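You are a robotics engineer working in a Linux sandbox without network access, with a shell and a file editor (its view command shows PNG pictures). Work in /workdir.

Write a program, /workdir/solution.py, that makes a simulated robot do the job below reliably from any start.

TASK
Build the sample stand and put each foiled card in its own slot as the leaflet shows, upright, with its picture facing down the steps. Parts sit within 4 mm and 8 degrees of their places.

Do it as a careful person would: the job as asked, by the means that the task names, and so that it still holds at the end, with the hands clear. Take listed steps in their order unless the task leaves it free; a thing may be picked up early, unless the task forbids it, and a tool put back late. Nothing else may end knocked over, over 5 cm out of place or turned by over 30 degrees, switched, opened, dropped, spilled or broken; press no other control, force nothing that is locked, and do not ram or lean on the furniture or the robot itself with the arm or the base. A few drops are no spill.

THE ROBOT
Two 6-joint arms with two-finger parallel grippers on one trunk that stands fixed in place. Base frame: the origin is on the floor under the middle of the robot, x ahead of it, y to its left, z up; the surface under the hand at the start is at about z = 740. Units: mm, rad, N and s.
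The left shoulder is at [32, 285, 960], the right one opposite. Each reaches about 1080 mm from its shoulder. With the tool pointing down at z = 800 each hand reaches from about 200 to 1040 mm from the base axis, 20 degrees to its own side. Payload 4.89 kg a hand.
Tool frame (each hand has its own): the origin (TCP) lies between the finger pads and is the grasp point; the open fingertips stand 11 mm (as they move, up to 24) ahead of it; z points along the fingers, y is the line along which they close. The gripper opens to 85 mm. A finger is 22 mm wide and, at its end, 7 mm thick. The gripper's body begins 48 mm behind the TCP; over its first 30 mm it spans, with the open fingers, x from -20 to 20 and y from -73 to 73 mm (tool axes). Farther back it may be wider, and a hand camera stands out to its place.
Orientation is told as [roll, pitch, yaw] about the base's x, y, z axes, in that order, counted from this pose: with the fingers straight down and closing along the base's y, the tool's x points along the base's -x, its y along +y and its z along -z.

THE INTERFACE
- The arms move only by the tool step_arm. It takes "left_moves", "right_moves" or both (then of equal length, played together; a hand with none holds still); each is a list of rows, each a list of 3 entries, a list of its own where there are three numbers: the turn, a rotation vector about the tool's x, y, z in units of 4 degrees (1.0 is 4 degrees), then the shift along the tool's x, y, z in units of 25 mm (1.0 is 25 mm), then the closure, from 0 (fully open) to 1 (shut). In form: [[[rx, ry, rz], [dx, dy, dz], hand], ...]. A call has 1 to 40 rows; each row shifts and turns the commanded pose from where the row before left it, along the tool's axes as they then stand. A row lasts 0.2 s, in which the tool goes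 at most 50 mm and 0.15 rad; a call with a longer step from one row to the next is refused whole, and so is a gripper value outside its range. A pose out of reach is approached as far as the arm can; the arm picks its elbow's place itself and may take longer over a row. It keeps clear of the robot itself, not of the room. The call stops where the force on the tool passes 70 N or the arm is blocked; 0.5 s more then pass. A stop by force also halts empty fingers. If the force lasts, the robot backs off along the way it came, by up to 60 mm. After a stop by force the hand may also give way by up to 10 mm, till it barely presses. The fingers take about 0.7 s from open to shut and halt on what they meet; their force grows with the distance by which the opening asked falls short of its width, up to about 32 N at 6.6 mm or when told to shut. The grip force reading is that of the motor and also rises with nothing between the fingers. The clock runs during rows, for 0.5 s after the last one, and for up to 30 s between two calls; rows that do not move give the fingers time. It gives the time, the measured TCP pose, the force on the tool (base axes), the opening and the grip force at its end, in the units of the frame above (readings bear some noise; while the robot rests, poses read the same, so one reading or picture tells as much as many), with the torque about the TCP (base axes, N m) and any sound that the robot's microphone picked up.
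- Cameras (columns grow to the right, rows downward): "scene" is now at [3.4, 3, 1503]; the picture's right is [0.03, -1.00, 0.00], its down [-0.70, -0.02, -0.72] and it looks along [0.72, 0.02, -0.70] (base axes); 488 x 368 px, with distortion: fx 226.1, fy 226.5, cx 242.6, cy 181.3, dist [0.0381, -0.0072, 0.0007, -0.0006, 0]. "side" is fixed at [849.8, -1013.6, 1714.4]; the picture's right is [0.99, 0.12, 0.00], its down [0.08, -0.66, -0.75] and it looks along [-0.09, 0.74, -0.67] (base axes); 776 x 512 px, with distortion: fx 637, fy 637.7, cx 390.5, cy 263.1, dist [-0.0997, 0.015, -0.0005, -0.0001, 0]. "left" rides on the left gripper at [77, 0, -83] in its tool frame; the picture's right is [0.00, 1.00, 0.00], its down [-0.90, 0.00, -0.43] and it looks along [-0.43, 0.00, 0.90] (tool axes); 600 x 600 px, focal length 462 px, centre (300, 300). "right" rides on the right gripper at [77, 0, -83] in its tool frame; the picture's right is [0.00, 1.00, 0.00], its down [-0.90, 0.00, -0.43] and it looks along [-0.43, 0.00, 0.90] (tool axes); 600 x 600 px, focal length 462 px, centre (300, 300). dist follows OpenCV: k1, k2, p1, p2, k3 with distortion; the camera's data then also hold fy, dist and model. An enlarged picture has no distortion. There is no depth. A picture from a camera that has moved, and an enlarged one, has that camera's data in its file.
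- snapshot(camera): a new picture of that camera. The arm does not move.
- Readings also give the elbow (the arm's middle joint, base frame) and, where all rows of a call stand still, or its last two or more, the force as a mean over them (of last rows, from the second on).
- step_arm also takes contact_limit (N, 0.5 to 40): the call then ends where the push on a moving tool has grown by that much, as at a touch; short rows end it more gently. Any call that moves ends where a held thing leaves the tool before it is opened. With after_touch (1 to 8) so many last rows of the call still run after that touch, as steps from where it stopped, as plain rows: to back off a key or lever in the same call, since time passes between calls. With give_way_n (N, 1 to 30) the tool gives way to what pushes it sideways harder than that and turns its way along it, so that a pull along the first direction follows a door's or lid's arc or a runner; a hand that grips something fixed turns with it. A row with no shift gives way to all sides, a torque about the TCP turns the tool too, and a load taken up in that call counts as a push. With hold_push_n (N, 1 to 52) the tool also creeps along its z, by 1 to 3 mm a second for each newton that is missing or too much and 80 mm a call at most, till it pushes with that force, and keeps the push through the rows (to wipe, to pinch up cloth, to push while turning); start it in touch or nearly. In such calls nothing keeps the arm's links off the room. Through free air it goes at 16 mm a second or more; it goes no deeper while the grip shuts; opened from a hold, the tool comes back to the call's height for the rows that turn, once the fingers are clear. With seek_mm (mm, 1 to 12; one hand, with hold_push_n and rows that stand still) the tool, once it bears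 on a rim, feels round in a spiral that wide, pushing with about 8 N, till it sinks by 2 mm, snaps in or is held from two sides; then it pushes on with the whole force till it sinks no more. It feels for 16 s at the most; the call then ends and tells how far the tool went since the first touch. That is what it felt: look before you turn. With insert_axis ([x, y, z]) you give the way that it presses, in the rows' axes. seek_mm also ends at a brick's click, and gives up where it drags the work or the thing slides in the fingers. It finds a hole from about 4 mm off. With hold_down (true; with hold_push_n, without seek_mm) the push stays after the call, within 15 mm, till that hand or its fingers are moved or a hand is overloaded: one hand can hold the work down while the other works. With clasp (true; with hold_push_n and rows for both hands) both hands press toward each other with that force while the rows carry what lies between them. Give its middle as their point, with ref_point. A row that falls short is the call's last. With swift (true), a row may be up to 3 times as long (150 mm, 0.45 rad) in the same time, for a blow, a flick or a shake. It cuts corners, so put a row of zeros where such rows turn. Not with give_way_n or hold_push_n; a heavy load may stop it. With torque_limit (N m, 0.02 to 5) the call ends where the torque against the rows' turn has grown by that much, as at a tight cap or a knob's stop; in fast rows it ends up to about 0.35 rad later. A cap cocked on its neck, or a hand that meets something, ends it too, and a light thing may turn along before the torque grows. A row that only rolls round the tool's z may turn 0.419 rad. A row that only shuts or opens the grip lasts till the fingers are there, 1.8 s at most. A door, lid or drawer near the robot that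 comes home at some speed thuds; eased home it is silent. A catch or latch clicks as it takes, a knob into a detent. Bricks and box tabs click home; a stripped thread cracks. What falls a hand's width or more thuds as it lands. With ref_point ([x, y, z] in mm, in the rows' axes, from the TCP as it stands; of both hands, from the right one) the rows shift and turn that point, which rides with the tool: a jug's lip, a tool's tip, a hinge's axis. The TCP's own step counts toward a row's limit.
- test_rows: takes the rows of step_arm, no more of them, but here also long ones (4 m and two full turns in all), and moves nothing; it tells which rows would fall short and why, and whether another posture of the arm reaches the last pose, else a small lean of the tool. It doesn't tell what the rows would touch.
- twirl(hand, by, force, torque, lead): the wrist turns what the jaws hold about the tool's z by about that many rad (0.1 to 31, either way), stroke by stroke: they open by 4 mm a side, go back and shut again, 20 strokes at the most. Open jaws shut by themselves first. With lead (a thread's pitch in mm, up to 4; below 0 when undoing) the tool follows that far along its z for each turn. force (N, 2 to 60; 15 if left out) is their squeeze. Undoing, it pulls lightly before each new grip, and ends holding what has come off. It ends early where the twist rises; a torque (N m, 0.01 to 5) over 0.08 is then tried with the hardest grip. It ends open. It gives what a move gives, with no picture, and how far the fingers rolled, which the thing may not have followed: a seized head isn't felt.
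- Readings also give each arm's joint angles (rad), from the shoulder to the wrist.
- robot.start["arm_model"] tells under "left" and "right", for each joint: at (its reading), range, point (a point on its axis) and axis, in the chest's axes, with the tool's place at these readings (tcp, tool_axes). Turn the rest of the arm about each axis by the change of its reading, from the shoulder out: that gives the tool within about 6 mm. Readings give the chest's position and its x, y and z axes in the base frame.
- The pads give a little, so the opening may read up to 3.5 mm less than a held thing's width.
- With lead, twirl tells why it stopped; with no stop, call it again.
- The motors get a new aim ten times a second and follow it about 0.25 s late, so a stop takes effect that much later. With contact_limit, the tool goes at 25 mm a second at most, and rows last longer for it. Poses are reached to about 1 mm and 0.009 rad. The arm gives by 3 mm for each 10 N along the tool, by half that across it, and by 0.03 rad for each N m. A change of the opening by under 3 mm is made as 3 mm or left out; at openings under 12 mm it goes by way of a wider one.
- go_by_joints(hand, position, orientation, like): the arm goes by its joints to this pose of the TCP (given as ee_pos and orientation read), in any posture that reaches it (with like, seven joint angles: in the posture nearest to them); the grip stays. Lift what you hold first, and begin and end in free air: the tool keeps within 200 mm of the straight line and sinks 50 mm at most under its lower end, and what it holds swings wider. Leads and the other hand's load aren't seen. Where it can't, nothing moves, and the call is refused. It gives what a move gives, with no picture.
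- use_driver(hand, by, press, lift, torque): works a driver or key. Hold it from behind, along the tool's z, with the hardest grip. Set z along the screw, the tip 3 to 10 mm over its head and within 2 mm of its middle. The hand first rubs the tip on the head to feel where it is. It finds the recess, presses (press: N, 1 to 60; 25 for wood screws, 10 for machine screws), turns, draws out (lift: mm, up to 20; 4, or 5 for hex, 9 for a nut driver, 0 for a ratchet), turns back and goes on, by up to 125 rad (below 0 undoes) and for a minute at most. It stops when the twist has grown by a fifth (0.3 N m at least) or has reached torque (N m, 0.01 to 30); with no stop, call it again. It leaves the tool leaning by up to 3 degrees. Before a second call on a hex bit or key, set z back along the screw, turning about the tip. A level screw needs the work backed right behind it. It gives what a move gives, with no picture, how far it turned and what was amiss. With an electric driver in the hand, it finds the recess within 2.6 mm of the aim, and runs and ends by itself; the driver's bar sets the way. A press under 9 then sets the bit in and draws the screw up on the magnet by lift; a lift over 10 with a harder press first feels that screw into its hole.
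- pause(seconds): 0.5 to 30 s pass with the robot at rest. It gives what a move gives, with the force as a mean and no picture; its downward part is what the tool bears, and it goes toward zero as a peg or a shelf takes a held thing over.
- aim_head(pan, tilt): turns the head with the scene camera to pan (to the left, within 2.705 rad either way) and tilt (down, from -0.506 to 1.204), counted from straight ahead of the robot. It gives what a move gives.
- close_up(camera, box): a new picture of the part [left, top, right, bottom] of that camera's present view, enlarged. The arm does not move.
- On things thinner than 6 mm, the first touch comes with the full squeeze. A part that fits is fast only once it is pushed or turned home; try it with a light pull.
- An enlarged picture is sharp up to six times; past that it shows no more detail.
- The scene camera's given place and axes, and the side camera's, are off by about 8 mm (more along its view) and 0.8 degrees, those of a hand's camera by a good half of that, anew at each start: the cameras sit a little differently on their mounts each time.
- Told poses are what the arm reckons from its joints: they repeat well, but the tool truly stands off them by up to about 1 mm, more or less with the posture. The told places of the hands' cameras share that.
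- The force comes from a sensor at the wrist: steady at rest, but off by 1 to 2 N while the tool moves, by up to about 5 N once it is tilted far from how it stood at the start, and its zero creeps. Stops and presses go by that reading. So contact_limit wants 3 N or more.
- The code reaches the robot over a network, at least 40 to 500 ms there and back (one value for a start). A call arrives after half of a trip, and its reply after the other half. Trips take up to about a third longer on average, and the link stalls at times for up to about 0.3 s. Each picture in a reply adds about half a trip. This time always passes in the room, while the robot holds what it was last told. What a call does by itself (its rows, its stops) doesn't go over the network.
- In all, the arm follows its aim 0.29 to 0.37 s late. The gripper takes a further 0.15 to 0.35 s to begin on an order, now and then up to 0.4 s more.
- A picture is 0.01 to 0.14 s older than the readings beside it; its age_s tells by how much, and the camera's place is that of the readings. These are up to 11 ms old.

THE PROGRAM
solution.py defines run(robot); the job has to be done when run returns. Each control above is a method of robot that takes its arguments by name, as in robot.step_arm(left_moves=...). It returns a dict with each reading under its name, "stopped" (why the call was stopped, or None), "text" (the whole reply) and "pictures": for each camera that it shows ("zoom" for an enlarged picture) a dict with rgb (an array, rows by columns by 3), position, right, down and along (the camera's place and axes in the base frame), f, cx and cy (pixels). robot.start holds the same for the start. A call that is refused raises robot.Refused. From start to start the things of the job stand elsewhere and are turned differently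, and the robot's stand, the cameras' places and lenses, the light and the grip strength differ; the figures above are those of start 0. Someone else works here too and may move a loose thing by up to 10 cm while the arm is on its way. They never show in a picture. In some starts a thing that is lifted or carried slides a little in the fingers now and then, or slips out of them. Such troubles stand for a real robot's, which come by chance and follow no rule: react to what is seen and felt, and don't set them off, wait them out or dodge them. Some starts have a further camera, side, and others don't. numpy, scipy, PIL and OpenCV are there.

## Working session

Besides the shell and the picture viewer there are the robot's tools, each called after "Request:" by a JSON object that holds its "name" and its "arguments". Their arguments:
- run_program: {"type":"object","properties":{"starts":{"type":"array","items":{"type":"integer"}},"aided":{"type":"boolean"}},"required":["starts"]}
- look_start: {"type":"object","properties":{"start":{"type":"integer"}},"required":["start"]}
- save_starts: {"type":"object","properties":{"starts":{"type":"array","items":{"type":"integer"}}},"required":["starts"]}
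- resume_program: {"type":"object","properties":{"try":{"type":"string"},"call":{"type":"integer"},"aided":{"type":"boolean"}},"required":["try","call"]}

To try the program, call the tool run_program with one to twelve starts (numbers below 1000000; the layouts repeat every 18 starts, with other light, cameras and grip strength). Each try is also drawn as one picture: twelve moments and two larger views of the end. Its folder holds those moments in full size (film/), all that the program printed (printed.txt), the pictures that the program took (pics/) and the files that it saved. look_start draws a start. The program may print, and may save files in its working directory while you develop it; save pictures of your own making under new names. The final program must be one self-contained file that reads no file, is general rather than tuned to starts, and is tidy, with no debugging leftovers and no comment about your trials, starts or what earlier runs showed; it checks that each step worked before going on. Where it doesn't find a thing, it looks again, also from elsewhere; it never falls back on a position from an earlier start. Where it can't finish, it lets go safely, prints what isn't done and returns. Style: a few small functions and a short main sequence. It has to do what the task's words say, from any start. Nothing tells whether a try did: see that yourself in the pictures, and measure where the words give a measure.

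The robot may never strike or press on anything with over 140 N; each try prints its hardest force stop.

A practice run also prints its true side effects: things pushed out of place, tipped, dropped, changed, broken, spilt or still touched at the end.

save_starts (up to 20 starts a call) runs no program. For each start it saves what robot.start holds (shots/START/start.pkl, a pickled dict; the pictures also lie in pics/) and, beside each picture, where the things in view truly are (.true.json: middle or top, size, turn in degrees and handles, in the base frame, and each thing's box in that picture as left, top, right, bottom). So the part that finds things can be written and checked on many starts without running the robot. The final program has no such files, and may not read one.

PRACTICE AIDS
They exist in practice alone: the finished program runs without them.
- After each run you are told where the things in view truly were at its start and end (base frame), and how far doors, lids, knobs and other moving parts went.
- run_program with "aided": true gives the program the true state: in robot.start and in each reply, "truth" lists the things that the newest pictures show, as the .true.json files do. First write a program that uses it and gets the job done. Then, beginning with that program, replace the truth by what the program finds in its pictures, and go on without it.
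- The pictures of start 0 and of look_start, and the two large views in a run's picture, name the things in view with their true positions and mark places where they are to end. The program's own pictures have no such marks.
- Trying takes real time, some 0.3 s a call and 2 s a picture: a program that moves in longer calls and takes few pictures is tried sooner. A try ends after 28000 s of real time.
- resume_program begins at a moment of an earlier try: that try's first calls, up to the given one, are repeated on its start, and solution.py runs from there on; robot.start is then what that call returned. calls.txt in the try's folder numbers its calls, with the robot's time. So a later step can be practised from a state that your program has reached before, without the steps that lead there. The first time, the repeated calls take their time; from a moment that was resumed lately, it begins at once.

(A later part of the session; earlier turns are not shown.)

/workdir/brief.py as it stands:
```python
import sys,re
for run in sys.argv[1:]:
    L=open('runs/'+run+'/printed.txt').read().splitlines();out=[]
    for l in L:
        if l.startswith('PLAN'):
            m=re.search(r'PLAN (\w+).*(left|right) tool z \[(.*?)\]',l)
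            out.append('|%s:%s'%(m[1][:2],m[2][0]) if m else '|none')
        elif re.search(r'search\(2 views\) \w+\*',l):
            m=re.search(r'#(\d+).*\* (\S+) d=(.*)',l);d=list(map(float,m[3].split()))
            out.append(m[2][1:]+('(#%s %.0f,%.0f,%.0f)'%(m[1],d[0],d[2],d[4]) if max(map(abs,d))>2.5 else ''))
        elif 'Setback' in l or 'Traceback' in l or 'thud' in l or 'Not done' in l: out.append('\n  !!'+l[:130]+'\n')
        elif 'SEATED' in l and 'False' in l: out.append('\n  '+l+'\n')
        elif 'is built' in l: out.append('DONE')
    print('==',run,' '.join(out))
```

Request:
{"name": "run_program", "arguments": {"starts": [3014,3020,3017,3008,3016,3023]}}

```text
start 3014: the program ran to its end; ended at 887 s after 442 calls; force stops 0; side effects: none; picture: runs/024_start3014/film.png
truly, at the start (base frame, mm): stepped cheek middle [720.0, 305.0, 798.0], turned -90.0 degrees; stepped cheek middle [886.0, 305.0, 798.0], turned -90.0 degrees; card rail middle [811.0, 201.0, 761.0], turned 158.0 degrees; flower sample middle [753.0, -333.0, 789.0], turned -90.0 degrees; star sample middle [853.0, -247.0, 789.0], turned -90.0 degrees; wreath sample middle [703.0, -247.0, 789.0], turned -90.0 degrees; card rail middle [976.0, 140.0, 757.0], turned -84.0 degrees; star sample middle [803.0, -333.0, 789.0], turned -90.0 degrees; wreath sample middle [903.0, -247.0, 789.0], turned -90.0 degrees; flower sample middle [703.0, -333.0, 789.0], turned -90.0 degrees; card rail middle [667.0, -76.0, 761.0], turned -70.0 degrees; wreath sample middle [803.0, -247.0, 789.0], turned -90.0 degrees; flower sample middle [753.0, -247.0, 789.0], turned -90.0 degrees; star sample middle [853.0, -333.0, 789.0], turned -90.0 degrees; work board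 middle [803.0, -25.0, 752.0], turned -90.0 degrees; stand plinth middle [813.0, -45.0, 761.0], turned -90.0 degrees
truly, at the end (base frame, mm): stepped cheek middle [814.0, -150.0, 806.0], turned -90.0 degrees; stepped cheek middle [813.0, 60.0, 806.0], turned -90.0 degrees; card rail middle [813.0, -45.0, 825.0], turned 90.0 degrees; flower sample middle [769.0, 18.0, 833.0], turned -90.0 degrees; star sample middle [767.0, -45.0, 833.0], turned -90.0 degrees; wreath sample middle [769.0, -109.0, 833.0], turned -90.0 degrees; card rail middle [858.0, -45.0, 851.0], turned -90.0 degrees; star sample middle [813.0, 20.0, 859.0], turned -90.0 degrees; wreath sample middle [813.0, -45.0, 859.0], turned -90.0 degrees; flower sample middle [814.0, -108.0, 859.0], turned -90.0 degrees; card rail middle [769.0, -45.0, 799.0], turned 90.0 degrees; wreath sample middle [858.0, 19.0, 885.0], turned -90.0 degrees; flower sample middle [856.0, -45.0, 885.0], turned -90.0 degrees; star sample middle [857.0, -109.0, 885.0], turned -90.0 degrees; folded blue t-shirt middle [824.0, 475.0, 771.0], turned -89.0 degrees; folded blue t-shirt middle [823.0, 466.0, 750.0], turned -91.0 degrees

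   SEATED cream wreath card of step 2 True 1.17 mm 1.20 deg [814.04 -44.38 861.47]
   SEATED blue flower card of step 2 True 0.72 mm 0.38 deg [ 813.08 -107.73  861.35]
   SEATED blue wreath card of step 3 True 1.04 mm 0.38 deg [858.57  19.75 886.49]
   SEATED black flower card of step 3 True 2.97 mm 1.13 deg [854.76 -44.56 886.54]
   SEATED cream star card of step 3 True 1.63 mm 0.50 deg [ 856.19 -108.79  886.75]
The stand is built and all nine cards are in their slots.



                                                                                                                                                                                                                                                                                                                                                                                                                                                                                                                                                                                                                                                                                                                                                                                                                                                                                                                                                                                                                                                                                                                                                                                                                                                                                                                                                                                                                                                                                                                                                                                                                                                                                                                                                                                                                                                                                                                                                                                                  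                                                                              
cpu 223.9 calls 443

start 3020: the program ran to its end; ended at 883 s after 445 calls; force stops 0; side effects: none; picture: runs/024_start3020/film.png
truly, at the start (base frame, mm): stepped cheek middle [770.0, 305.0, 798.0], turned -90.0 degrees; stepped cheek middle [936.0, 305.0, 798.0], turned -90.0 degrees; card rail middle [853.0, 240.0, 761.0], turned 0.0 degrees; flower sample middle [803.0, -333.0, 789.0], turned -90.0 degrees; star sample middle [903.0, -247.0, 789.0], turned -90.0 degrees; wreath sample middle [753.0, -247.0, 789.0], turned -90.0 degrees; card rail middle [1007.0, -91.0, 761.0], turned 106.0 degrees; star sample middle [853.0, -333.0, 789.0], turned -90.0 degrees; wreath sample middle [953.0, -247.0, 789.0], turned -90.0 degrees; flower sample middle [753.0, -333.0, 789.0], turned -90.0 degrees; card rail middle [748.0, 81.0, 761.0], turned 93.0 degrees; wreath sample middle [853.0, -247.0, 789.0], turned -90.0 degrees; flower sample middle [803.0, -247.0, 789.0], turned -90.0 degrees; star sample middle [903.0, -333.0, 789.0], turned -90.0 degrees; stand plinth middle [863.0, -45.0, 761.0], turned -90.0 degrees; work board middle [853.0, -25.0, 752.0], turned -90.0 degrees
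truly, at the end (base frame, mm): stepped cheek middle [863.0, -150.0, 806.0], turned -90.0 degrees; stepped cheek middle [863.0, 60.0, 806.0], turned -90.0 degrees; card rail middle [863.0, -45.0, 825.0], turned -90.0 degrees; flower sample middle [818.0, 18.0, 833.0], turned -90.0 degrees; star sample middle [819.0, -46.0, 833.0], turned -90.0 degrees; wreath sample middle [819.0, -110.0, 833.0], turned -90.0 degrees; card rail middle [906.0, -46.0, 851.0], turned 90.0 degrees; star sample middle [863.0, 18.0, 859.0], turned -89.0 degrees; wreath sample middle [863.0, -45.0, 859.0], turned -90.0 degrees; flower sample middle [861.0, -109.0, 859.0], turned -90.0 degrees; card rail middle [819.0, -46.0, 799.0], turned -90.0 degrees; wreath sample middle [908.0, 18.0, 885.0], turned -90.0 degrees; flower sample middle [908.0, -46.0, 885.0], turned -90.0 degrees; star sample middle [906.0, -262.0, 791.0], turned -141.0 degrees; folded blue t-shirt middle [874.0, 475.0, 771.0], turned -89.0 degrees; folded blue t-shirt middle [873.0, 466.0, 750.0], turned -91.0 degrees
 861.03]
   SEATED blue wreath card of step 3 True 3.13 mm 1.62 deg [908.09  17.65 885.48]
   SEATED black flower card of step 3 True 1.83 mm 0.63 deg [906.9  -46.32 885.97]
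   #445 fit(10 views) card 0.79 d=-0.81 -0.33 -0.23 -0.31 0.25 -0.14
AGAIN card ('cream', 'star') [ 903.77 -261.46  791.51] normal [-1.    0.    0.08] up [-0. -1.  0.]
AGAIN lacking [] built 13
Setback: the cream star card of step 3 is not in sight or out of reach.
Not done: cream star card of step 3



                                                                                                                                                                                                                                                                                                                                                                                                                                                                                                                                                                                                                                                                                                                                                                                                                                                                                                                                                                                                                                                                                                                                                                                                                                                                                                                                                                                                                                                                                                                                                                                                                                                                                                                                                                                                                                                                                                                                                                                                                                                                                
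cpu 182.7 calls 446

start 3017: the program ran to its end; ended at 1032 s after 526 calls; force stops 0; side effects: none; picture: runs/024_start3017/film.png
truly, at the start (base frame, mm): stepped cheek middle [720.0, 355.0, 798.0], turned -90.0 degrees; stepped cheek middle [886.0, 355.0, 798.0], turned -90.0 degrees; card rail middle [803.0, 290.0, 761.0], turned 0.0 degrees; flower sample middle [753.0, -283.0, 789.0], turned -90.0 degrees; star sample middle [853.0, -197.0, 789.0], turned -90.0 degrees; wreath sample middle [703.0, -197.0, 789.0], turned -90.0 degrees; card rail middle [749.0, 196.0, 761.0], turned 17.0 degrees; star sample middle [803.0, -283.0, 789.0], turned -90.0 degrees; wreath sample middle [903.0, -197.0, 789.0], turned -90.0 degrees; flower sample middle [703.0, -283.0, 789.0], turned -90.0 degrees; card rail middle [953.0, -37.0, 761.0], turned -94.0 degrees; wreath sample middle [803.0, -197.0, 789.0], turned -90.0 degrees; flower sample middle [753.0, -197.0, 789.0], turned -90.0 degrees; star sample middle [853.0, -283.0, 789.0], turned -90.0 degrees; work board middle [803.0, 25.0, 752.0], turned -90.0 degrees; stand plinth middle [813.0, 5.0, 761.0], turned -90.0 degrees
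truly, at the end (base frame, mm): stepped cheek middle [813.0, -100.0, 806.0], turned -90.0 degrees; stepped cheek middle [813.0, 110.0, 806.0], turned -90.0 degrees; card rail middle [813.0, 5.0, 825.0], turned 90.0 degrees; flower sample middle [771.0, 68.0, 833.0], turned -89.0 degrees; star sample middle [774.0, -208.0, 765.0], turned -180.0 degrees; wreath sample middle [770.0, -60.0, 833.0], turned -90.0 degrees; card rail middle [769.0, 4.0, 799.0], turned -89.0 degrees; star sample middle [813.0, 69.0, 859.0], turned -89.0 degrees; wreath sample middle [815.0, 5.0, 859.0], turned -89.0 degrees; flower sample middle [814.0, -59.0, 859.0], turned -89.0 degrees; card rail middle [857.0, 5.0, 851.0], turned -90.0 degrees; wreath sample middle [858.0, 70.0, 885.0], turned -90.0 degrees; flower sample middle [857.0, 5.0, 885.0], turned -90.0 degrees; star sample middle [857.0, -59.0, 885.0], turned -90.0 degrees; folded blue t-shirt middle [824.0, 525.0, 771.0], turned -89.0 degrees; folded blue t-shirt middle [823.0, 516.0, 750.0], turned -91.0 degrees
   4.95 885.44]
   SEATED cream star card of step 3 True 3.17 mm 0.99 deg [854.2  -58.14 885.82]
   SEATED blue wreath card of step 3 True 1.65 mm 1.83 deg [858.01  69.92 885.41]
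   #526 fit(10 views) card 0.94 d=0.02 -0.40 -0.06 -0.24 0.12 0.33
AGAIN card ('blue', 'star') [ 773.74 -207.34  765.74] normal [-0.02  0.    1.  ] up [ 0. -1.  0.]
AGAIN lacking [] built 13
Setback: the blue star card of step 1 is not in sight or out of reach.
Not done: blue star card of step 1



                                                                                                                                                                                                                                                                                                                                                                                                                                                                                                                                                                                                                                                                                                                                                                                                                                                                                                                                                                                                                                                                                                                                                                                                                                                                                                                                                                                                                                                                                                                                                                                                                                                                                                                                                                                                                                                                                                                                                                                                                                                                                
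cpu 155.4 calls 527

start 3008: the program ran to its end; ended at 651 s after 340 calls; force stops 0; side effects: none; picture: runs/024_start3008/film.png
truly, at the start (base frame, mm): stepped cheek middle [770.0, 305.0, 798.0], turned -90.0 degrees; stepped cheek middle [936.0, 305.0, 798.0], turned -90.0 degrees; card rail middle [853.0, 240.0, 761.0], turned 0.0 degrees; flower sample middle [803.0, -333.0, 789.0], turned -90.0 degrees; star sample middle [903.0, -247.0, 789.0], turned -90.0 degrees; wreath sample middle [753.0, -247.0, 789.0], turned -90.0 degrees; card rail middle [804.0, 183.0, 761.0], turned -2.0 degrees; star sample middle [853.0, -333.0, 789.0], turned -90.0 degrees; wreath sample middle [953.0, -247.0, 789.0], turned -90.0 degrees; flower sample middle [753.0, -333.0, 789.0], turned -90.0 degrees; card rail middle [853.0, 130.0, 761.0], turned 0.0 degrees; wreath sample middle [853.0, -247.0, 789.0], turned -90.0 degrees; flower sample middle [803.0, -247.0, 789.0], turned -90.0 degrees; star sample middle [903.0, -333.0, 789.0], turned -90.0 degrees
truly, at the end (base frame, mm): stepped cheek middle [861.0, -150.0, 806.0], turned -91.0 degrees; stepped cheek middle [863.0, 60.0, 806.0], turned -90.0 degrees; card rail middle [862.0, -46.0, 825.0], turned -90.0 degrees; flower sample middle [819.0, 19.0, 833.0], turned -91.0 degrees; star sample middle [818.0, -45.0, 833.0], turned -91.0 degrees; wreath sample middle [818.0, -109.0, 833.0], turned -91.0 degrees; card rail middle [818.0, -45.0, 799.0], turned -91.0 degrees; star sample middle [863.0, 18.0, 859.0], turned -90.0 degrees; wreath sample middle [862.0, -45.0, 859.0], turned -90.0 degrees; flower sample middle [862.0, -110.0, 859.0], turned -91.0 degrees; card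 rail middle [906.0, -45.0, 851.0], turned 90.0 degrees; wreath sample middle [906.0, 18.0, 885.0], turned -90.0 degrees; flower sample middle [906.0, -45.0, 885.0], turned -90.0 degrees; star sample middle [903.0, -109.0, 885.0], turned -90.0 degrees; folded blue t-shirt middle [874.0, 475.0, 771.0], turned -89.0 degrees; folded blue t-shirt middle [873.0, 466.0, 750.0], turned -91.0 degrees
]
   SEATED cream wreath card of step 2 True 1.47 mm 0.67 deg [862.71 -45.34 859.97]
   SEATED blue flower card of step 2 True 2.33 mm 0.84 deg [ 858.5  -109.38  860.06]
   SEATED blue wreath card of step 3 True 0.84 mm 0.29 deg [906.28  18.85 886.  ]
   SEATED black flower card of step 3 True 0.45 mm 0.54 deg [905.14 -45.33 885.99]
   SEATED cream star card of step 3 True 2.85 mm 1.05 deg [ 902.06 -109.08  886.15]
The stand is built and all nine cards are in their slots.



                                                                                                                                                                                                                                                                                                                                                                                                                                                                                                                                                                                                                                                                                                                                                                                                                                                                                                                                                                                                                                                                                                                                                                                                                                                                                                                                                                                                                                                                                                                                                                                    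                                                                                                                                                                                                                                                                                                                                                                                                                                                                                            
cpu 77.1 calls 341

start 3016: the program ran to its end; ended at 671 s after 341 calls; force stops 0; side effects: none; picture: runs/024_start3016/film.png
truly, at the start (base frame, mm): stepped cheek middle [770.0, 255.0, 798.0], turned -90.0 degrees; stepped cheek middle [936.0, 255.0, 798.0], turned -90.0 degrees; card rail middle [853.0, 190.0, 761.0], turned 0.0 degrees; flower sample middle [803.0, -383.0, 789.0], turned -90.0 degrees; star sample middle [903.0, -297.0, 789.0], turned -90.0 degrees; wreath sample middle [753.0, -297.0, 789.0], turned -90.0 degrees; card rail middle [893.0, 117.0, 761.0], turned -167.0 degrees; star sample middle [853.0, -383.0, 789.0], turned -90.0 degrees; wreath sample middle [953.0, -297.0, 789.0], turned -90.0 degrees; flower sample middle [753.0, -383.0, 789.0], turned -90.0 degrees; card rail middle [698.0, -84.0, 761.0], turned 105.0 degrees; wreath sample middle [853.0, -297.0, 789.0], turned -90.0 degrees; flower sample middle [803.0, -297.0, 789.0], turned -90.0 degrees; star sample middle [903.0, -383.0, 789.0], turned -90.0 degrees; work board middle [853.0, -75.0, 752.0], turned -90.0 degrees; stand plinth middle [863.0, -95.0, 761.0], turned -90.0 degrees
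truly, at the end (base frame, mm): stepped cheek middle [863.0, -200.0, 806.0], turned -90.0 degrees; stepped cheek middle [863.0, 10.0, 806.0], turned -90.0 degrees; card rail middle [863.0, -95.0, 825.0], turned -90.0 degrees; flower sample middle [822.0, -32.0, 833.0], turned -90.0 degrees; star sample middle [819.0, -95.0, 833.0], turned -90.0 degrees; wreath sample middle [820.0, -159.0, 833.0], turned -90.0 degrees; card rail middle [907.0, -96.0, 851.0], turned -90.0 degrees; star sample middle [863.0, -31.0, 859.0], turned -89.0 degrees; wreath sample middle [861.0, -95.0, 859.0], turned -90.0 degrees; flower sample middle [865.0, -158.0, 859.0], turned -90.0 degrees; card rail middle [820.0, -95.0, 799.0], turned 90.0 degrees; wreath sample middle [907.0, -32.0, 885.0], turned -90.0 degrees; flower sample middle [910.0, -95.0, 885.0], turned -90.0 degrees; star sample middle [909.0, -159.0, 885.0], turned -90.0 degrees; folded blue t-shirt middle [874.0, 425.0, 771.0], turned -89.0 degrees; folded blue t-shirt middle [873.0, 416.0, 750.0], turned -91.0 degrees

   SEATED cream wreath card of step 2 True 3.25 mm 2.42 deg [858.21 -93.72 859.34]
   SEATED blue flower card of step 2 True 0.98 mm 0.74 deg [ 862.21 -157.34  859.37]
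   SEATED blue wreath card of step 3 True 0.92 mm 0.61 deg [904.64 -31.1  885.51]
   SEATED black flower card of step 3 True 2.66 mm 0.28 deg [908.03 -94.38 885.66]
   SEATED cream star card of step 3 True 1.38 mm 0.53 deg [ 906.56 -158.6   886.02]
The stand is built and all nine cards are in their slots.



                                                                                                                                                                                                                                                                                                                                                                                                                                                                                                                                                                                                                                                                                                                                                                                                                                                                                                                                                                                                                                                                                                                                                                                                                                                                                                                                                                                                                                                                                                                                                                                                                                                                                                                                                                                                                                                                                                                                                                                                                                                                                
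cpu 169.4 calls 342

start 3023: the program ran to its end; ended at 730 s after 339 calls; force stops 0; side effects: none; picture: runs/024_start3023/film.png
truly, at the start (base frame, mm): stepped cheek middle [720.0, 305.0, 798.0], turned -90.0 degrees; stepped cheek middle [886.0, 305.0, 798.0], turned -90.0 degrees; card rail middle [789.0, 228.0, 761.0], turned -1.0 degrees; flower sample middle [753.0, -333.0, 789.0], turned -90.0 degrees; star sample middle [853.0, -247.0, 789.0], turned -90.0 degrees; wreath sample middle [703.0, -247.0, 789.0], turned -90.0 degrees; card rail middle [803.0, 185.0, 761.0], turned 0.0 degrees; star sample middle [803.0, -333.0, 789.0], turned -90.0 degrees; wreath sample middle [903.0, -247.0, 789.0], turned -90.0 degrees; flower sample middle [703.0, -333.0, 789.0], turned -90.0 degrees; card rail middle [742.0, 137.0, 761.0], turned -173.0 degrees; wreath sample middle [803.0, -247.0, 789.0], turned -90.0 degrees; flower sample middle [753.0, -247.0, 789.0], turned -90.0 degrees; star sample middle [853.0, -333.0, 789.0], turned -90.0 degrees; folded blue t-shirt middle [824.0, 475.0, 771.0], turned -89.0 degrees; folded blue t-shirt middle [823.0, 466.0, 750.0], turned -91.0 degrees
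truly, at the end (base frame, mm): stepped cheek middle [813.0, -150.0, 806.0], turned -90.0 degrees; stepped cheek middle [813.0, 60.0, 806.0], turned -90.0 degrees; card rail middle [813.0, -45.0, 825.0], turned -90.0 degrees; flower sample middle [770.0, 19.0, 833.0], turned -90.0 degrees; star sample middle [767.0, -45.0, 833.0], turned -90.0 degrees; wreath sample middle [767.0, -109.0, 833.0], turned -90.0 degrees; card rail middle [857.0, -46.0, 851.0], turned 90.0 degrees; star sample middle [814.0, 20.0, 859.0], turned -91.0 degrees; wreath sample middle [813.0, -44.0, 859.0], turned -91.0 degrees; flower sample middle [815.0, -108.0, 859.0], turned -90.0 degrees; card rail middle [769.0, -45.0, 799.0], turned -90.0 degrees; wreath sample middle [858.0, 18.0, 885.0], turned -90.0 degrees; flower sample middle [857.0, -46.0, 885.0], turned -90.0 degrees; star sample middle [856.0, -110.0, 885.0], turned -90.0 degrees; folded blue t-shirt middle [824.0, 475.0, 771.0], turned -89.0 degrees; folded blue t-shirt middle [823.0, 466.0, 750.0], turned -91.0 degrees
]
   SEATED cream wreath card of step 2 True 1.42 mm 1.37 deg [814.48 -45.03 860.65]
   SEATED blue flower card of step 2 True 1.28 mm 0.75 deg [ 813.16 -109.03  860.64]
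   SEATED blue wreath card of step 3 True 0.69 mm 0.79 deg [857.79  16.96 885.27]
   SEATED black flower card of step 3 True 0.48 mm 0.30 deg [857.9  -46.72 885.74]
   SEATED cream star card of step 3 True 2.07 mm 0.67 deg [ 855.11 -111.4   886.3 ]
The stand is built and all nine cards are in their slots.



                                                                                                                                                                                                                                                                                                                                                                                                                                                                                                                                                                                                                                                                                                                                                                                                                                                                                                                                                                                                                                                                                                                                                                                                                                                                                                                                                                                                                                                                                                                                                                                                                                                                                                                                                                                                                                                                                                                                                                                                                                                                                
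cpu 77.8 calls 340
```

```bash
cd /workdir; python3 brief.py 024_start3014 024_start3020 024_start3017 024_start3008 024_start3016 024_start3023; cat show.py
```

```text
== 024_start3014 |ch:l .61(#35 0,-3,0) |ch:l .65 |ra:l .92 |ra:l .82 
  !!Setback: the rail of step 3 is not in sight or out of reach.
 |ra:l .41(#154 -10,-5,1) |ra:r 
  !!Setback: the rail is not where it was.
 |ra:l .70 |ca:r .77 .72(#237 2,-7,0) .76(#249 1,-7,-0) |ca:r .79 |ca:r .79(#293 2,-17,-0) |ca:r .76(#315 -0,-5,0) |ca:r .74 |ca:r .76 |ca:r .69(#381 0,-29,0) |ca:r .87 |ca:r .64 DONE
== 024_start3020 |ch:l .44 |ch:l .65 |ra:r 
  !!Setback: the right hand was stopped: stopped in row 6 (right hand): the held thing left the tool; the commanded pose is now the me
 |ra:r .87 |ra:l .92 |ra:r .53(#162 0,-7,-3) |ra:r .83 |ca:r .81 |ca:r .89 |ca:r .88 |ca:r .82 .89(#277 -1,-4,0) |ca:r .81 |ca:r .91 |ca:r .79 |ca:r .76 |ca:r 
  !!   #385 heard: thud
 
  !!Setback: the right hand was stopped: stopped in row 13 (right hand): the held thing left the tool; the commanded pose is now the m
 
  !!Setback: the cream star card of step 3 is not in sight or out of reach.
 
  !!Setback: the cream star card of step 3 is not in sight or out of reach.
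 
  !!Setback: the cream star card of step 3 is not in sight or out of reach.
 
  !!Not done: cream star card of step 3

== 024_start3017 |ch:l .82 |ch:l .81 |ra:l .88 |ra:l .83 |ra:r .58 
  !!Setback: the rail is not seen in the fingers.
 .58 |ra:r .52 
  !!Setback: the rail is not seen in the fingers.
 .52 |ra:r .82 |ca:r .59(#240 2,-36,0) |ca:r 
  !!   #260 heard: thud
 
  !!Setback: the right hand was stopped: stopped in row 11 (right hand): the held thing left the tool; the commanded pose is now the m
 |ca:r .83 |ca:r .79(#313 -1,-4,1) |ca:r .67 |ca:r .86 |ca:r .88 |ca:r .64 |ca:r 
  !!Setback: the card is not in the grip.
 |ca:r .72(#451 0,-3,1) 
  !!Setback: the blue star card of step 1 is not in sight or out of reach.
 
  !!Setback: the blue star card of step 1 is not in sight or out of reach.
 
  !!Setback: the blue star card of step 1 is not in sight or out of reach.
 
  !!Setback: the blue star card of step 1 is not in sight or out of reach.
 
  !!Not done: blue star card of step 1

== 024_start3008 |ch:l .43 |ch:l .66 |ra:l .77 |ra:l .75 |ra:r .80 |ca:r .72 |ca:r .72 |ca:r .79 |ca:r .83 |ca:r .69 |ca:r .74 |ca:r .75 |ca:r .80 |ca:r .74 DONE
== 024_start3016 |ch:r .77 |ch:l .61 |ra:r .77 |ra:l .79 |ra:r .88 |ca:r .81 |ca:r .88 |ca:r .78 |ca:r .75 |ca:r .82 |ca:r .77 |ca:r .72(#280 -3,1,0) |ca:r .85 |ca:r .67 DONE
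== 024_start3023 |ch:l .69 |ch:l .63 |ra:l .90 |ra:l .90 |ra:r .80 |ca:r .73 |ca:r .83 |ca:r .80 |ca:r .84 |ca:r .70 |ca:r .78 |ca:r .80 |ca:r .86 |ca:r .60 DONE
"""show.py RUN n n n : raw pictures of these calls"""
import sys
from replay import *
log=load(sys.argv[1]);ids=list(map(int,sys.argv[2:]))
if not ids: ids=[i for i,l in enumerate(log) if i and 'pictures' in l[2] and l[2]['pictures']]
ims=[list(dec(log[i][2])['pictures'].values())[0]['rgb'] for i in ids]
c=min(len(ims),4 if len(ims)>6 else 3 if len(ims)>4 else 2)
montage(ims,'pics/m.png',c,{1:1000,2:900,3:660,4:500}[c],ids)
```

View /workdir/runs/024_start3020/film.png

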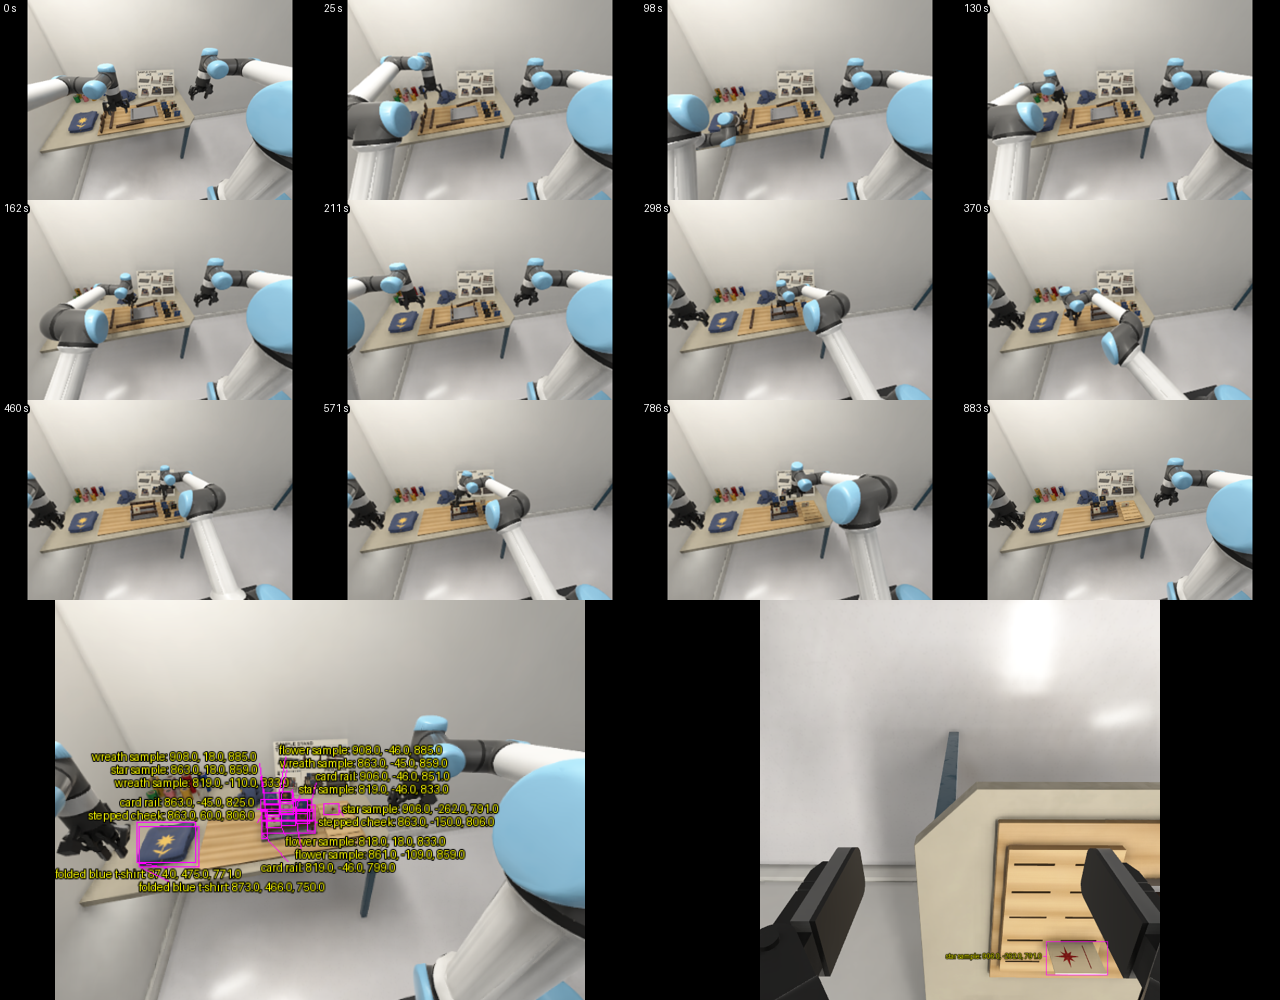

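```bash
cd /workdir && grep -n "SURVEY\|AGAIN\|PLAN\|Setback\|FLIPPED\|HANDOVER" runs/024_start3014/printed.txt | cut -c1-200 | head -60; sed -n '/PLAN rail None \[95/,/SEATED rail of step 3/p' runs/024_start3017/printed.txt | cut -c1-220 | head -80
```

```text
131:SURVEY mount left [ 3.04  2.79 -4.13] [0.04 0.03 0.35]
132:SURVEY mount right [-1.71 -0.59  9.9 ] [0.37 0.1  0.14]
133:SURVEY head [ 2.67  2.72 -3.16] [0.44 0.9  0.3 ]
134:SURVEY board None [803.09 -25.01 739.4 ] [-0.11  0.    0.13]
135:SURVEY plinth None [813.77 -44.72 753.08] [ 0.    0.01 -0.13]
136:SURVEY card ('black', 'star') [ 803.67 -333.08  751.54] [ 0.27 -0.02 90.07]
137:SURVEY card ('blue', 'wreath') [ 803.38 -246.94  751.55] [ 0.58  0.17 90.01]
138:SURVEY card ('cream', 'star') [ 855.57 -333.44  751.95] [-0.97  0.23 89.74]
139:SURVEY card ('blue', 'star') [ 854.06 -246.77  751.72] [ 0.45  0.05 90.08]
140:SURVEY card ('blue', 'flower') [ 703.28 -333.04  753.1 ] [ 0.04  0.1  90.06]
141:SURVEY card ('cream', 'wreath') [ 904.59 -247.19  752.25] [-1.08  0.06 90.58]
142:SURVEY card ('cream', 'flower') [ 754.07 -333.45  752.9 ] [-0.36  0.28 89.61]
143:SURVEY card ('black', 'flower') [ 752.35 -247.15  752.81] [ 0.8   0.31 89.42]
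144:SURVEY card ('black', 'wreath') [ 701.93 -247.22  752.5 ] [ 1.59  0.29 90.32]
145:SURVEY rail None [810.13 201.03 752.86] [ -0.14  -0.04 158.49]
146:SURVEY rail None [666.7  -75.51 753.14] [ -0.06  -0.13 -69.61]
147:SURVEY cheek None [719.18 305.06 752.41] [ 0.09 -0.01 -0.01]
148:SURVEY cheek None [885.68 305.13 752.07] [0.17 0.01 0.22]
149:PLAN cheek None [719.18 305.06 752.41] left tool z [ 0.38  0.   -0.92] x [-0.92  0.   -0.38] tips [10.  0. 28.] dir [ 0.38  0.   -0.92] spare 341
169:PLAN cheek None [885.68 305.13 752.07] left tool z [-0.  0. -1.] x [-1. -0.  0.] tips [10.  0. 24.] dir [ 0.  0. -1.] spare 74
188:PLAN rail None [666.7  -75.51 753.14] left tool z [-0. -0. -1.] x [-0.35  0.94 -0.  ] tips [0. 0. 3.] dir [ 0.  0. -1.] spare 138
207:PLAN rail None [810.13 201.03 752.86] left tool z [ 0.12 -0.05 -0.99] x [-0.92  0.36 -0.13] tips [-0.  0.  4.] dir [-0.13  0.   -0.99] spare 175
226:Setback: the rail of step 3 is not in sight or out of reach.
239:AGAIN card ('black', 'star') [ 803.48 -332.8   789.19] normal [-1.   -0.    0.01] up [ 0.01 -0.    1.  ]
240:AGAIN card ('blue', 'wreath') [ 803.28 -246.76  789.59] normal [-1.   -0.    0.01] up [0.01 0.   1.  ]
241:AGAIN card ('cream', 'star') [ 854.03 -332.99  789.87] normal [-1.    0.01 -0.  ] up [-0.  0.  1.]
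242:AGAIN card ('blue', 'star') [ 853.42 -246.81  789.86] normal [-1.   -0.01 -0.  ] up [-0.  0.  1.]
243:AGAIN card ('blue', 'flower') [ 703.07 -332.65  791.3 ] normal [-1. -0.  0.] up [0. 0. 1.]
244:AGAIN card ('cream', 'wreath') [ 902.88 -247.11  790.46] normal [-1.   -0.02 -0.02] up [-0.02  0.    1.  ]
245:AGAIN card ('cream', 'flower') [ 753.42 -332.92  791.28] normal [-1.    0.   -0.01] up [-0.01  0.01  1.  ]
246:AGAIN card ('black', 'flower') [ 752.5  -246.84  790.92] normal [-1.    0.01  0.02] up [0.02 0.   1.  ]
247:AGAIN card ('black', 'wreath') [ 703.24 -246.88  790.98] normal [-1.  0.  0.] up [0.   0.01 1.  ]
248:AGAIN rail None [977.   140.51 757.47] normal [-0.94 -0.11  0.31] up [0.32 0.01 0.95]
249:AGAIN lacking [] built 4
250:PLAN rail None [974.17 140.46 748.93] left tool z [ 0.09 -0.68 -0.73] x [-0.06  0.73 -0.69] tips [ 0.  0. 10.] dir [ 0.71  0.   -0.71] spare 28
261:PLAN rail None [782.59 194.97 750.99] right tool z [ 0.38 -0.   -0.92] x [-0.92 -0.   -0.38] tips [0. 0. 7.] dir [ 0.38  0.   -0.92] spare 46
263:Setback: the rail is not where it was.
271:AGAIN card ('black', 'star') [ 803.64 -332.76  788.88] normal [-1.   -0.    0.01] up [ 0.01 -0.    1.  ]
272:AGAIN card ('blue', 'wreath') [ 803.25 -246.62  789.94] normal [-1.  0.  0.] up [0. 0. 1.]
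273:AGAIN card ('cream', 'star') [ 854.48 -332.94  789.74] normal [-1.    0.01 -0.02] up [-0.02  0.    1.  ]
274:AGAIN card ('blue', 'star') [ 853.44 -246.59  789.97] normal [-1. -0.  0.] up [0. 0. 1.]
275:AGAIN card ('blue', 'flower') [ 703.02 -332.61  791.26] normal [-1. -0.  0.] up [0. 0. 1.]
276:AGAIN card ('cream', 'wreath') [ 902.67 -246.86  790.72] normal [-1.   -0.02 -0.03] up [-0.03 -0.    1.  ]
277:AGAIN card ('cream', 'flower') [ 753.64 -332.9   791.62] normal [-1.    0.01 -0.02] up [-0.02  0.02  1.  ]
278:AGAIN card ('black', 'flower') [ 752.46 -246.71  791.23] normal [-1.    0.01  0.02] up [0.02 0.   1.  ]
279:AGAIN card ('black', 'wreath') [ 703.06 -246.86  791.26] normal [-1. -0.  0.] up [0.   0.01 1.  ]
280:AGAIN rail None [824.65 280.15 760.02] normal [-0.25 -0.97 -0.  ] up [-0. -0.  1.]
281:AGAIN lacking [] built 4
282:PLAN rail None [824.66 280.17 751.02] left tool z [ 0.37 -0.1  -0.92] x [-0.89  0.23 -0.38] tips [-0.  0.  7.] dir [-0.38  0.   -0.92] spare 245
300:PLAN card ('cream', 'flower') [ 754.28 -333.46  754.13] right tool z [ 0.02 -0.02 -1.  ] x [-0.01 -1.    0.01] tips [ 0.  0. 19.] dir [ 0.  0. -1.] spare 223
342:PLAN card ('blue', 'star') [ 853.33 -246.61  752.47] right tool z [-0. -0. -1.] x [ 0. -1.  0.] tips [ 0.  0. 38.] dir [ 0.  0. -1.] spare 102
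360:PLAN card ('black', 'wreath') [ 702.9  -247.11  753.76] right tool z [-0.   -0.01 -1.  ] x [ 0.   -1.    0.01] tips [ 0.  0. 19.] dir [ 0.  0. -1.] spare 250
379:PLAN card ('black', 'star') [ 803.33 -332.67  751.39] right tool z [-0.01  0.   -1.  ] x [ 0. -1. -0.] tips [ 0.  0. 19.] dir [ 0.  0. -1.] spare 168
397:PLAN card ('cream', 'wreath') [ 903.63 -246.83  753.24] right tool z [ 0.03  0.   -1.  ] x [ 0.02 -1.   -0.  ] tips [ 0.  0. 19.] dir [ 0.  0. -1.] spare 64
415:PLAN card ('blue', 'flower') [ 702.84 -332.64  753.76] right tool z [-0. -0. -1.] x [ 0. -1.  0.] tips [ 0.  0. 19.] dir [ 0.  0. -1.] spare 268
434:PLAN card ('blue', 'wreath') [ 803.08 -246.7   752.44] right tool z [-0.    0.38 -0.92] x [-0.   -0.92 -0.38] tips [ 0.  0. 23.] dir [ 0.38  0.   -0.92] spare 173
452:PLAN card ('black', 'flower') [ 751.82 -246.84  753.74] right tool z [-0.02  0.13 -0.99] x [-0.01 -0.99 -0.13] tips [ 0.  0. 20.] dir [ 0.13  0.   -0.99] spare 208
470:PLAN card ('cream', 'star') [ 855.07 -333.03  752.25] right tool z [ 0.02 -0.   -1.  ] x [-0.01 -1.    0.  ] tips [ 0.  0. 19.] dir [ 0.  0. -1.] spare 123
PLAN rail None [954.08 -37.37 751.68] right tool z [ 0.19  0.25 -0.95] x [-0.01 -0.97 -0.26] tips [0. 0. 5.] dir [ 0.26  0.   -0.97] spare 19
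   #119 search(1 views) rail 0.76 d=0.02 0.92 0.42 0.08 -0.03 -0.10
   #121 feel went [  4.3   5.9 -22.3] left 0.42 F [-0.9, -1.0, 0.3] T [0.13, -0.1, 0.05] 
   #122 grip 0 -> 20.3  38.2 N  F [-1.5, -1.0, 3.4]
   #126 fit(2 views) cheek 0.94 d=0.03 -0.53 -0.19 0.03 -0.01 -0.00 | cheek 0.70 d=0.28 -0.33 0.03 -0.03 -0.00 -0.05 | cam 0.00 d=0.02 -0.00 -0.03 0.02 0.05 0.01
   #126 search(2 views) rail* 0.58 d=0.10 0.00 -0.58 0.00 0.67 0.00
Setback: the rail is not seen in the fingers.
   #130 search(2 views) rail* 0.58 d=0.59 0.00 -1.31 0.00 0.76 0.00
   #131 feel went [ -0.5  -1.7 -28.1] left 0.87 F [-1.1, -1.1, 0.4] T [0.12, -0.09, 0.04] miss -0.72 | 0.51 0.43
   #132 feel went [-0.1  1.7 -4. ] left 0.71 F [-1.0, -1.0, -0.2] T [0.13, -0.07, 0.06] miss 0.85 | 0.06 0.29
   #133 feel went [ 0.4 -1.5 -2.2] left 1.02 F [-1.0, -0.9, 0.0] T [0.1, -0.08, 0.04] miss -0.37 | -0.19 -0.60
   #134 STOP stopped in row 25 (right hand): touch
   #134 feel went [  0.1  -0.2 -15.7] left 8.30 F [-0.8, -0.9, 0.8] T [0.17, -0.08, 0.01] miss -0.67 | 2.40 2.11
   #135 grip 29 -> 29.3  0.1 N  F [-1.0, -0.6, 0.6]
   #141 fit(2 views) plinth 0.89 d=-0.30 0.40 -0.29 0.04 -0.06 -0.07 | 0.89 0.90 0.91 0.94 0.92
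   SEATED rail of step 1 True 0.54 mm 0.64 deg [768.88   4.81 799.24]
   SEATED rail of step 2 True 1.06 mm 0.39 deg [813.25   4.56 825.28]
   #163 fit(13 views) card 0.79 d=-0.12 1.02 0.68 0.23 -0.05 0.53 | 0.79 0.78 0.73 0.78 0.85 0.71 0.78 0.75 0.75 0.83
AGAIN card ('blue', 'star') [ 852.7  -197.03  789.13] normal [-1.   -0.    0.01] up [0.01 0.   1.  ]
AGAIN card ('black', 'wreath') [ 702.85 -197.14  790.04] normal [-1.    0.    0.01] up [0.01 0.01 1.  ]
AGAIN card ('blue', 'wreath') [ 802.42 -196.96  789.68] normal [-1.   -0.    0.02] up [0.02 0.   1.  ]
AGAIN card ('black', 'flower') [ 752.44 -197.06  789.98] normal [-1.    0.    0.02] up [0.02 0.   1.  ]
AGAIN card ('blue', 'flower') [ 702.77 -282.97  790.1 ] normal [-1.  0.  0.] up [0. 0. 1.]
AGAIN card ('cream', 'wreath') [ 903.44 -197.31  789.44] normal [-1. -0. -0.] up [-0.  0.  1.]
AGAIN card ('black', 'star') [ 802.77 -282.95  788.44] normal [-1.   -0.01  0.02] up [ 0.02 -0.01  1.  ]
AGAIN card ('cream', 'star') [ 853.74 -283.21  789.02] normal [-1.    0.01 -0.01] up [-0.01  0.    1.  ]
AGAIN card ('cream', 'flower') [ 752.84 -283.03  790.55] normal [-1.  0.  0.] up [0. 0. 1.]
AGAIN rail None [955.13 -37.59 761.23] normal [-1.    0.06 -0.05] up [-0.05  0.    1.  ]
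AGAIN lacking [] built 4
PLAN rail None [955.59 -37.63 752.24] right tool z [ 0.23  0.24 -0.94] x [ 0.   -0.97 -0.25] tips [0. 0. 5.] dir [ 0.26  0.   -0.97] spare 27
   #165 search(1 views) rail 0.69 d=-0.39 0.50 0.31 0.18 -0.08 0.04
   #167 feel went [  4.6   6.1 -23.1] left 0.31 F [-1.3, -0.9, 0.8] T [0.09, -0.12, 0.04] 
   #168 grip 0 -> 20.3  39.1 N  F [-2.5, -1.6, 5.5]
   #172 fit(2 views) cheek 0.90 d=-0.16 -0.90 -0.00 0.07 0.02 -0.14 | cheek 0.75 d=0.48 -0.87 -0.21 -0.05 0.03 -0.02 | cam 0.00 d=0.02 0.02 -0.06 -0.01 0.03 -0.00
   #172 search(2 views) rail* 0.52 d=0.36 -0.00 -1.36 0.00 0.52 0.00
Setback: the rail is not seen in the fingers.
   #176 search(2 views) rail* 0.52 d=0.90 0.00 -1.75 0.00 0.37 0.00
   #177 feel went [ -0.1  -0.9 -28.2] left 0.24 F [-1.4, -1.0, -0.1] T [0.11, -0.12, 0.04] miss -0.26 | -0.17 0.30
   #178 feel went [ 0.2  0.1 -4.1] left 0.24 F [-1.3, -0.5, 0.2] T [0.06, -0.11, 0.02] miss -0.15 | -0.34 0.13
   #179 feel went [-0.3  0.1 -2.3] left 0.77 F [-1.3, -0.7, 0.4] T [0.07, -0.11, 0.04] miss -0.07 | -0.19 0.28
   #180 STOP stopped in row 25 (right hand): touch
   #180 feel went [ -0.7  -0.4 -15.5] left 8.54 F [-1.3, -0.8, 1.6] T [-0.05, -0.08, 0.02] miss -0.50 | 3.89 4.36
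   #181 grip 29 -> 29.3  0.1 N  F [-1.2, -1.1, 0.5]
   #187 fit(2 views) plinth 0.91 d=-0.34 -0.07 -0.27 0.01 0.05 0.02 | 0.91 0.88 0.90 0.90 0.93
   SEATED rail of step 1 True 0.76 mm 0.89 deg [768.74   4.72 798.92]
   SEATED rail of step 2 True 1.43 mm 0.64 deg [813.29   4.48 824.81]
   #209 fit(13 views) card 0.76 d=-0.03 -0.05 0.35 0.05 -0.15 -0.03 | 0.76 0.79 0.84 0.78 0.88 0.76 0.75 0.82 0.77 0.80
AGAIN card ('blue', 'star') [ 852.78 -197.15  789.48] normal [-1.   -0.    0.01] up [ 0.01 -0.    1.  ]
AGAIN card ('black', 'wreath') [ 702.98 -196.94  789.69] normal [-1.  0.  0.] up [0.   0.01 1.  ]
AGAIN card ('blue', 'wreath') [ 802.66 -197.21  789.89] normal [-1.    0.    0.01] up [0.01 0.   1.  ]
AGAIN card ('black', 'flower') [ 752.36 -197.16  789.82] normal [-1.    0.    0.02] up [0.02 0.   1.  ]
AGAIN card ('blue', 'flower') [ 703.04 -283.06  789.42] normal [-1.  0.  0.] up [ 0. -0.  1.]
AGAIN card ('cream', 'wreath') [ 903.1  -197.36  790.25] normal [-1.   -0.01  0.  ] up [0. 0. 1.]
AGAIN card ('black', 'star') [ 802.7  -283.15  788.17] normal [-1.   -0.02  0.03] up [ 0.03 -0.01  1.  ]
AGAIN card ('cream', 'star') [ 853.95 -283.43  789.9 ] normal [-1.    0.01 -0.01] up [-0.01  0.    1.  ]
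AGAIN card ('cream', 'flower') [ 753.19 -283.11  790.74] normal [-1.    0.   -0.01] up [-0.01  0.    1.  ]
AGAIN rail None [956.37 -38.26 761.13] normal [-1.    0.04 -0.06] up [-0.06  0.    1.  ]
AGAIN lacking [] built 4
PLAN rail None [956.94 -38.29 752.15] right tool z [ 0.24  0.25 -0.94] x [ 0.03 -0.97 -0.25] tips [0. 0. 5.] dir [ 0.26  0.   -0.97] spare 28
   #211 search(1 views) rail 0.69 d=0.02 0.27 -0.34 0.04 -0.14 0.05
   #213 feel went [  5.5   7.8 -22.3] left 1.09 F [-0.9, -0.8, 0.7] T [0.1, -0.06, 0.05] 
   #214 grip 0 -> 20.0  39.3 N  F [-1.1, -0.3, 2.1]
   #218 fit(2 views) cheek 0.92 d=0.44 -0.44 -0.08 0.04 -0.08 -0.17 | cheek 0.78 d=0.77 -0.54 -0.05 -0.08 0.09 -0.00 | cam 0.00 d=0.01 0.02 -0.06 -0.01 0.02 0.00
   #218 search(2 views) rail* 0.82 d=0.15 0.00 -0.41 -0.00 0.01 0.00
   #218 fit(2 views) rail* 0.84 d=-0.23 0.04 0.10 -0.05 -0.04 0.07 | cheek 0.92 d=0.06 -0.11 0.13 0.00 -0.02 -0.06 | cheek 0.79 d=-0.03 -0.19 0.04 -0.04 0.01 0.02 | cam 0.00 d=-0.01 0.01 -0.15 0.01 0.01 0.03
   #220 feel went [  0.   -0.2 -13. ] left 0.73 F [-1.1, -0.6, 0.0] T [0.08, -0.12, 0.0] miss 36.92 | 73.31 86.84
   #222 fit(3 views) cheek 0.90 d=0.71 -0.02 -0.14 -0.04 0.01 0.01 | cheek 0.73 d=-0.05 0.02 0.02 -0.04 0.07 -0.03 | cam 0.00 d=0.01 0.01 -0.04 0.00 0.03 0.01
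   #222 fit(3 views) rail* 0.84 d=-0.02 0.01 0.13 -0.03 0.01 -0.02 | cheek 0.90 d=0.16 -0.07 -0.01 0.01 -0.02 -0.04 | cheek 0.74 d=-0.08 -0.11 -0.04 0.01 0.06 -0.04 | cam 0.00 d=-0.01 0.02 -0.15 0.01 0.01 0.03
   #223 feel went [ 0.9  0.4 -3.1] left 0.42 F [-1.1, -0.8, -0.3] T [0.13, -0.12, 0.01] miss 0.12 | -0.24 -0.21
   #224 feel went [ 0.2 -0.1 -2.4] left 0.46 F [-0.7, -0.6, 0.4] T [0.07, -0.07, 0.01] miss -0.01 | -0.21 -0.11
   #225 feel went [ 0.   0.  -0.1] left 0.90 F [-0.6, -0.4, 0.3] T [0.04, -0.06, 0.02] miss -0.01 | -0.21 -0.11
   #226 feel went [-0.7  0.1 -6.6] left 0.77 F [-0.9, -0.2, 0.1] T [0.02, -0.1, 0.02] miss 0.09 | 0.49 0.59
   #227 STOP stopped in row 11 (right hand): touch
   #227 feel went [ 0.1  0.7 -7. ] left 1.83 F [-1.1, -0.1, 0.7] T [0.07, -0.13, 0.02] miss 0.79 | 0.60 0.56
   #228 grip 29 -> 28.7  0.1 N  F [-0.9, -0.4, 0.3]
   #231 fit(2 views) rail 0.91 d=-0.30 0.00 -0.33 -0.28 0.11 -0.02 | cheek 0.92 d=-0.07 -0.14 -0.21 -0.09 0.02 0.04 | cheek 0.97 d=0.25 -0.15 0.02 0.01 0.02 -0.00 | cam 0.00 d=0.01 -0.01 -0.15 0.01 0.04 0.01
   SEATED rail of step 3 True 0.97 mm 0.72 deg [856.59   4.88 851.45]
```

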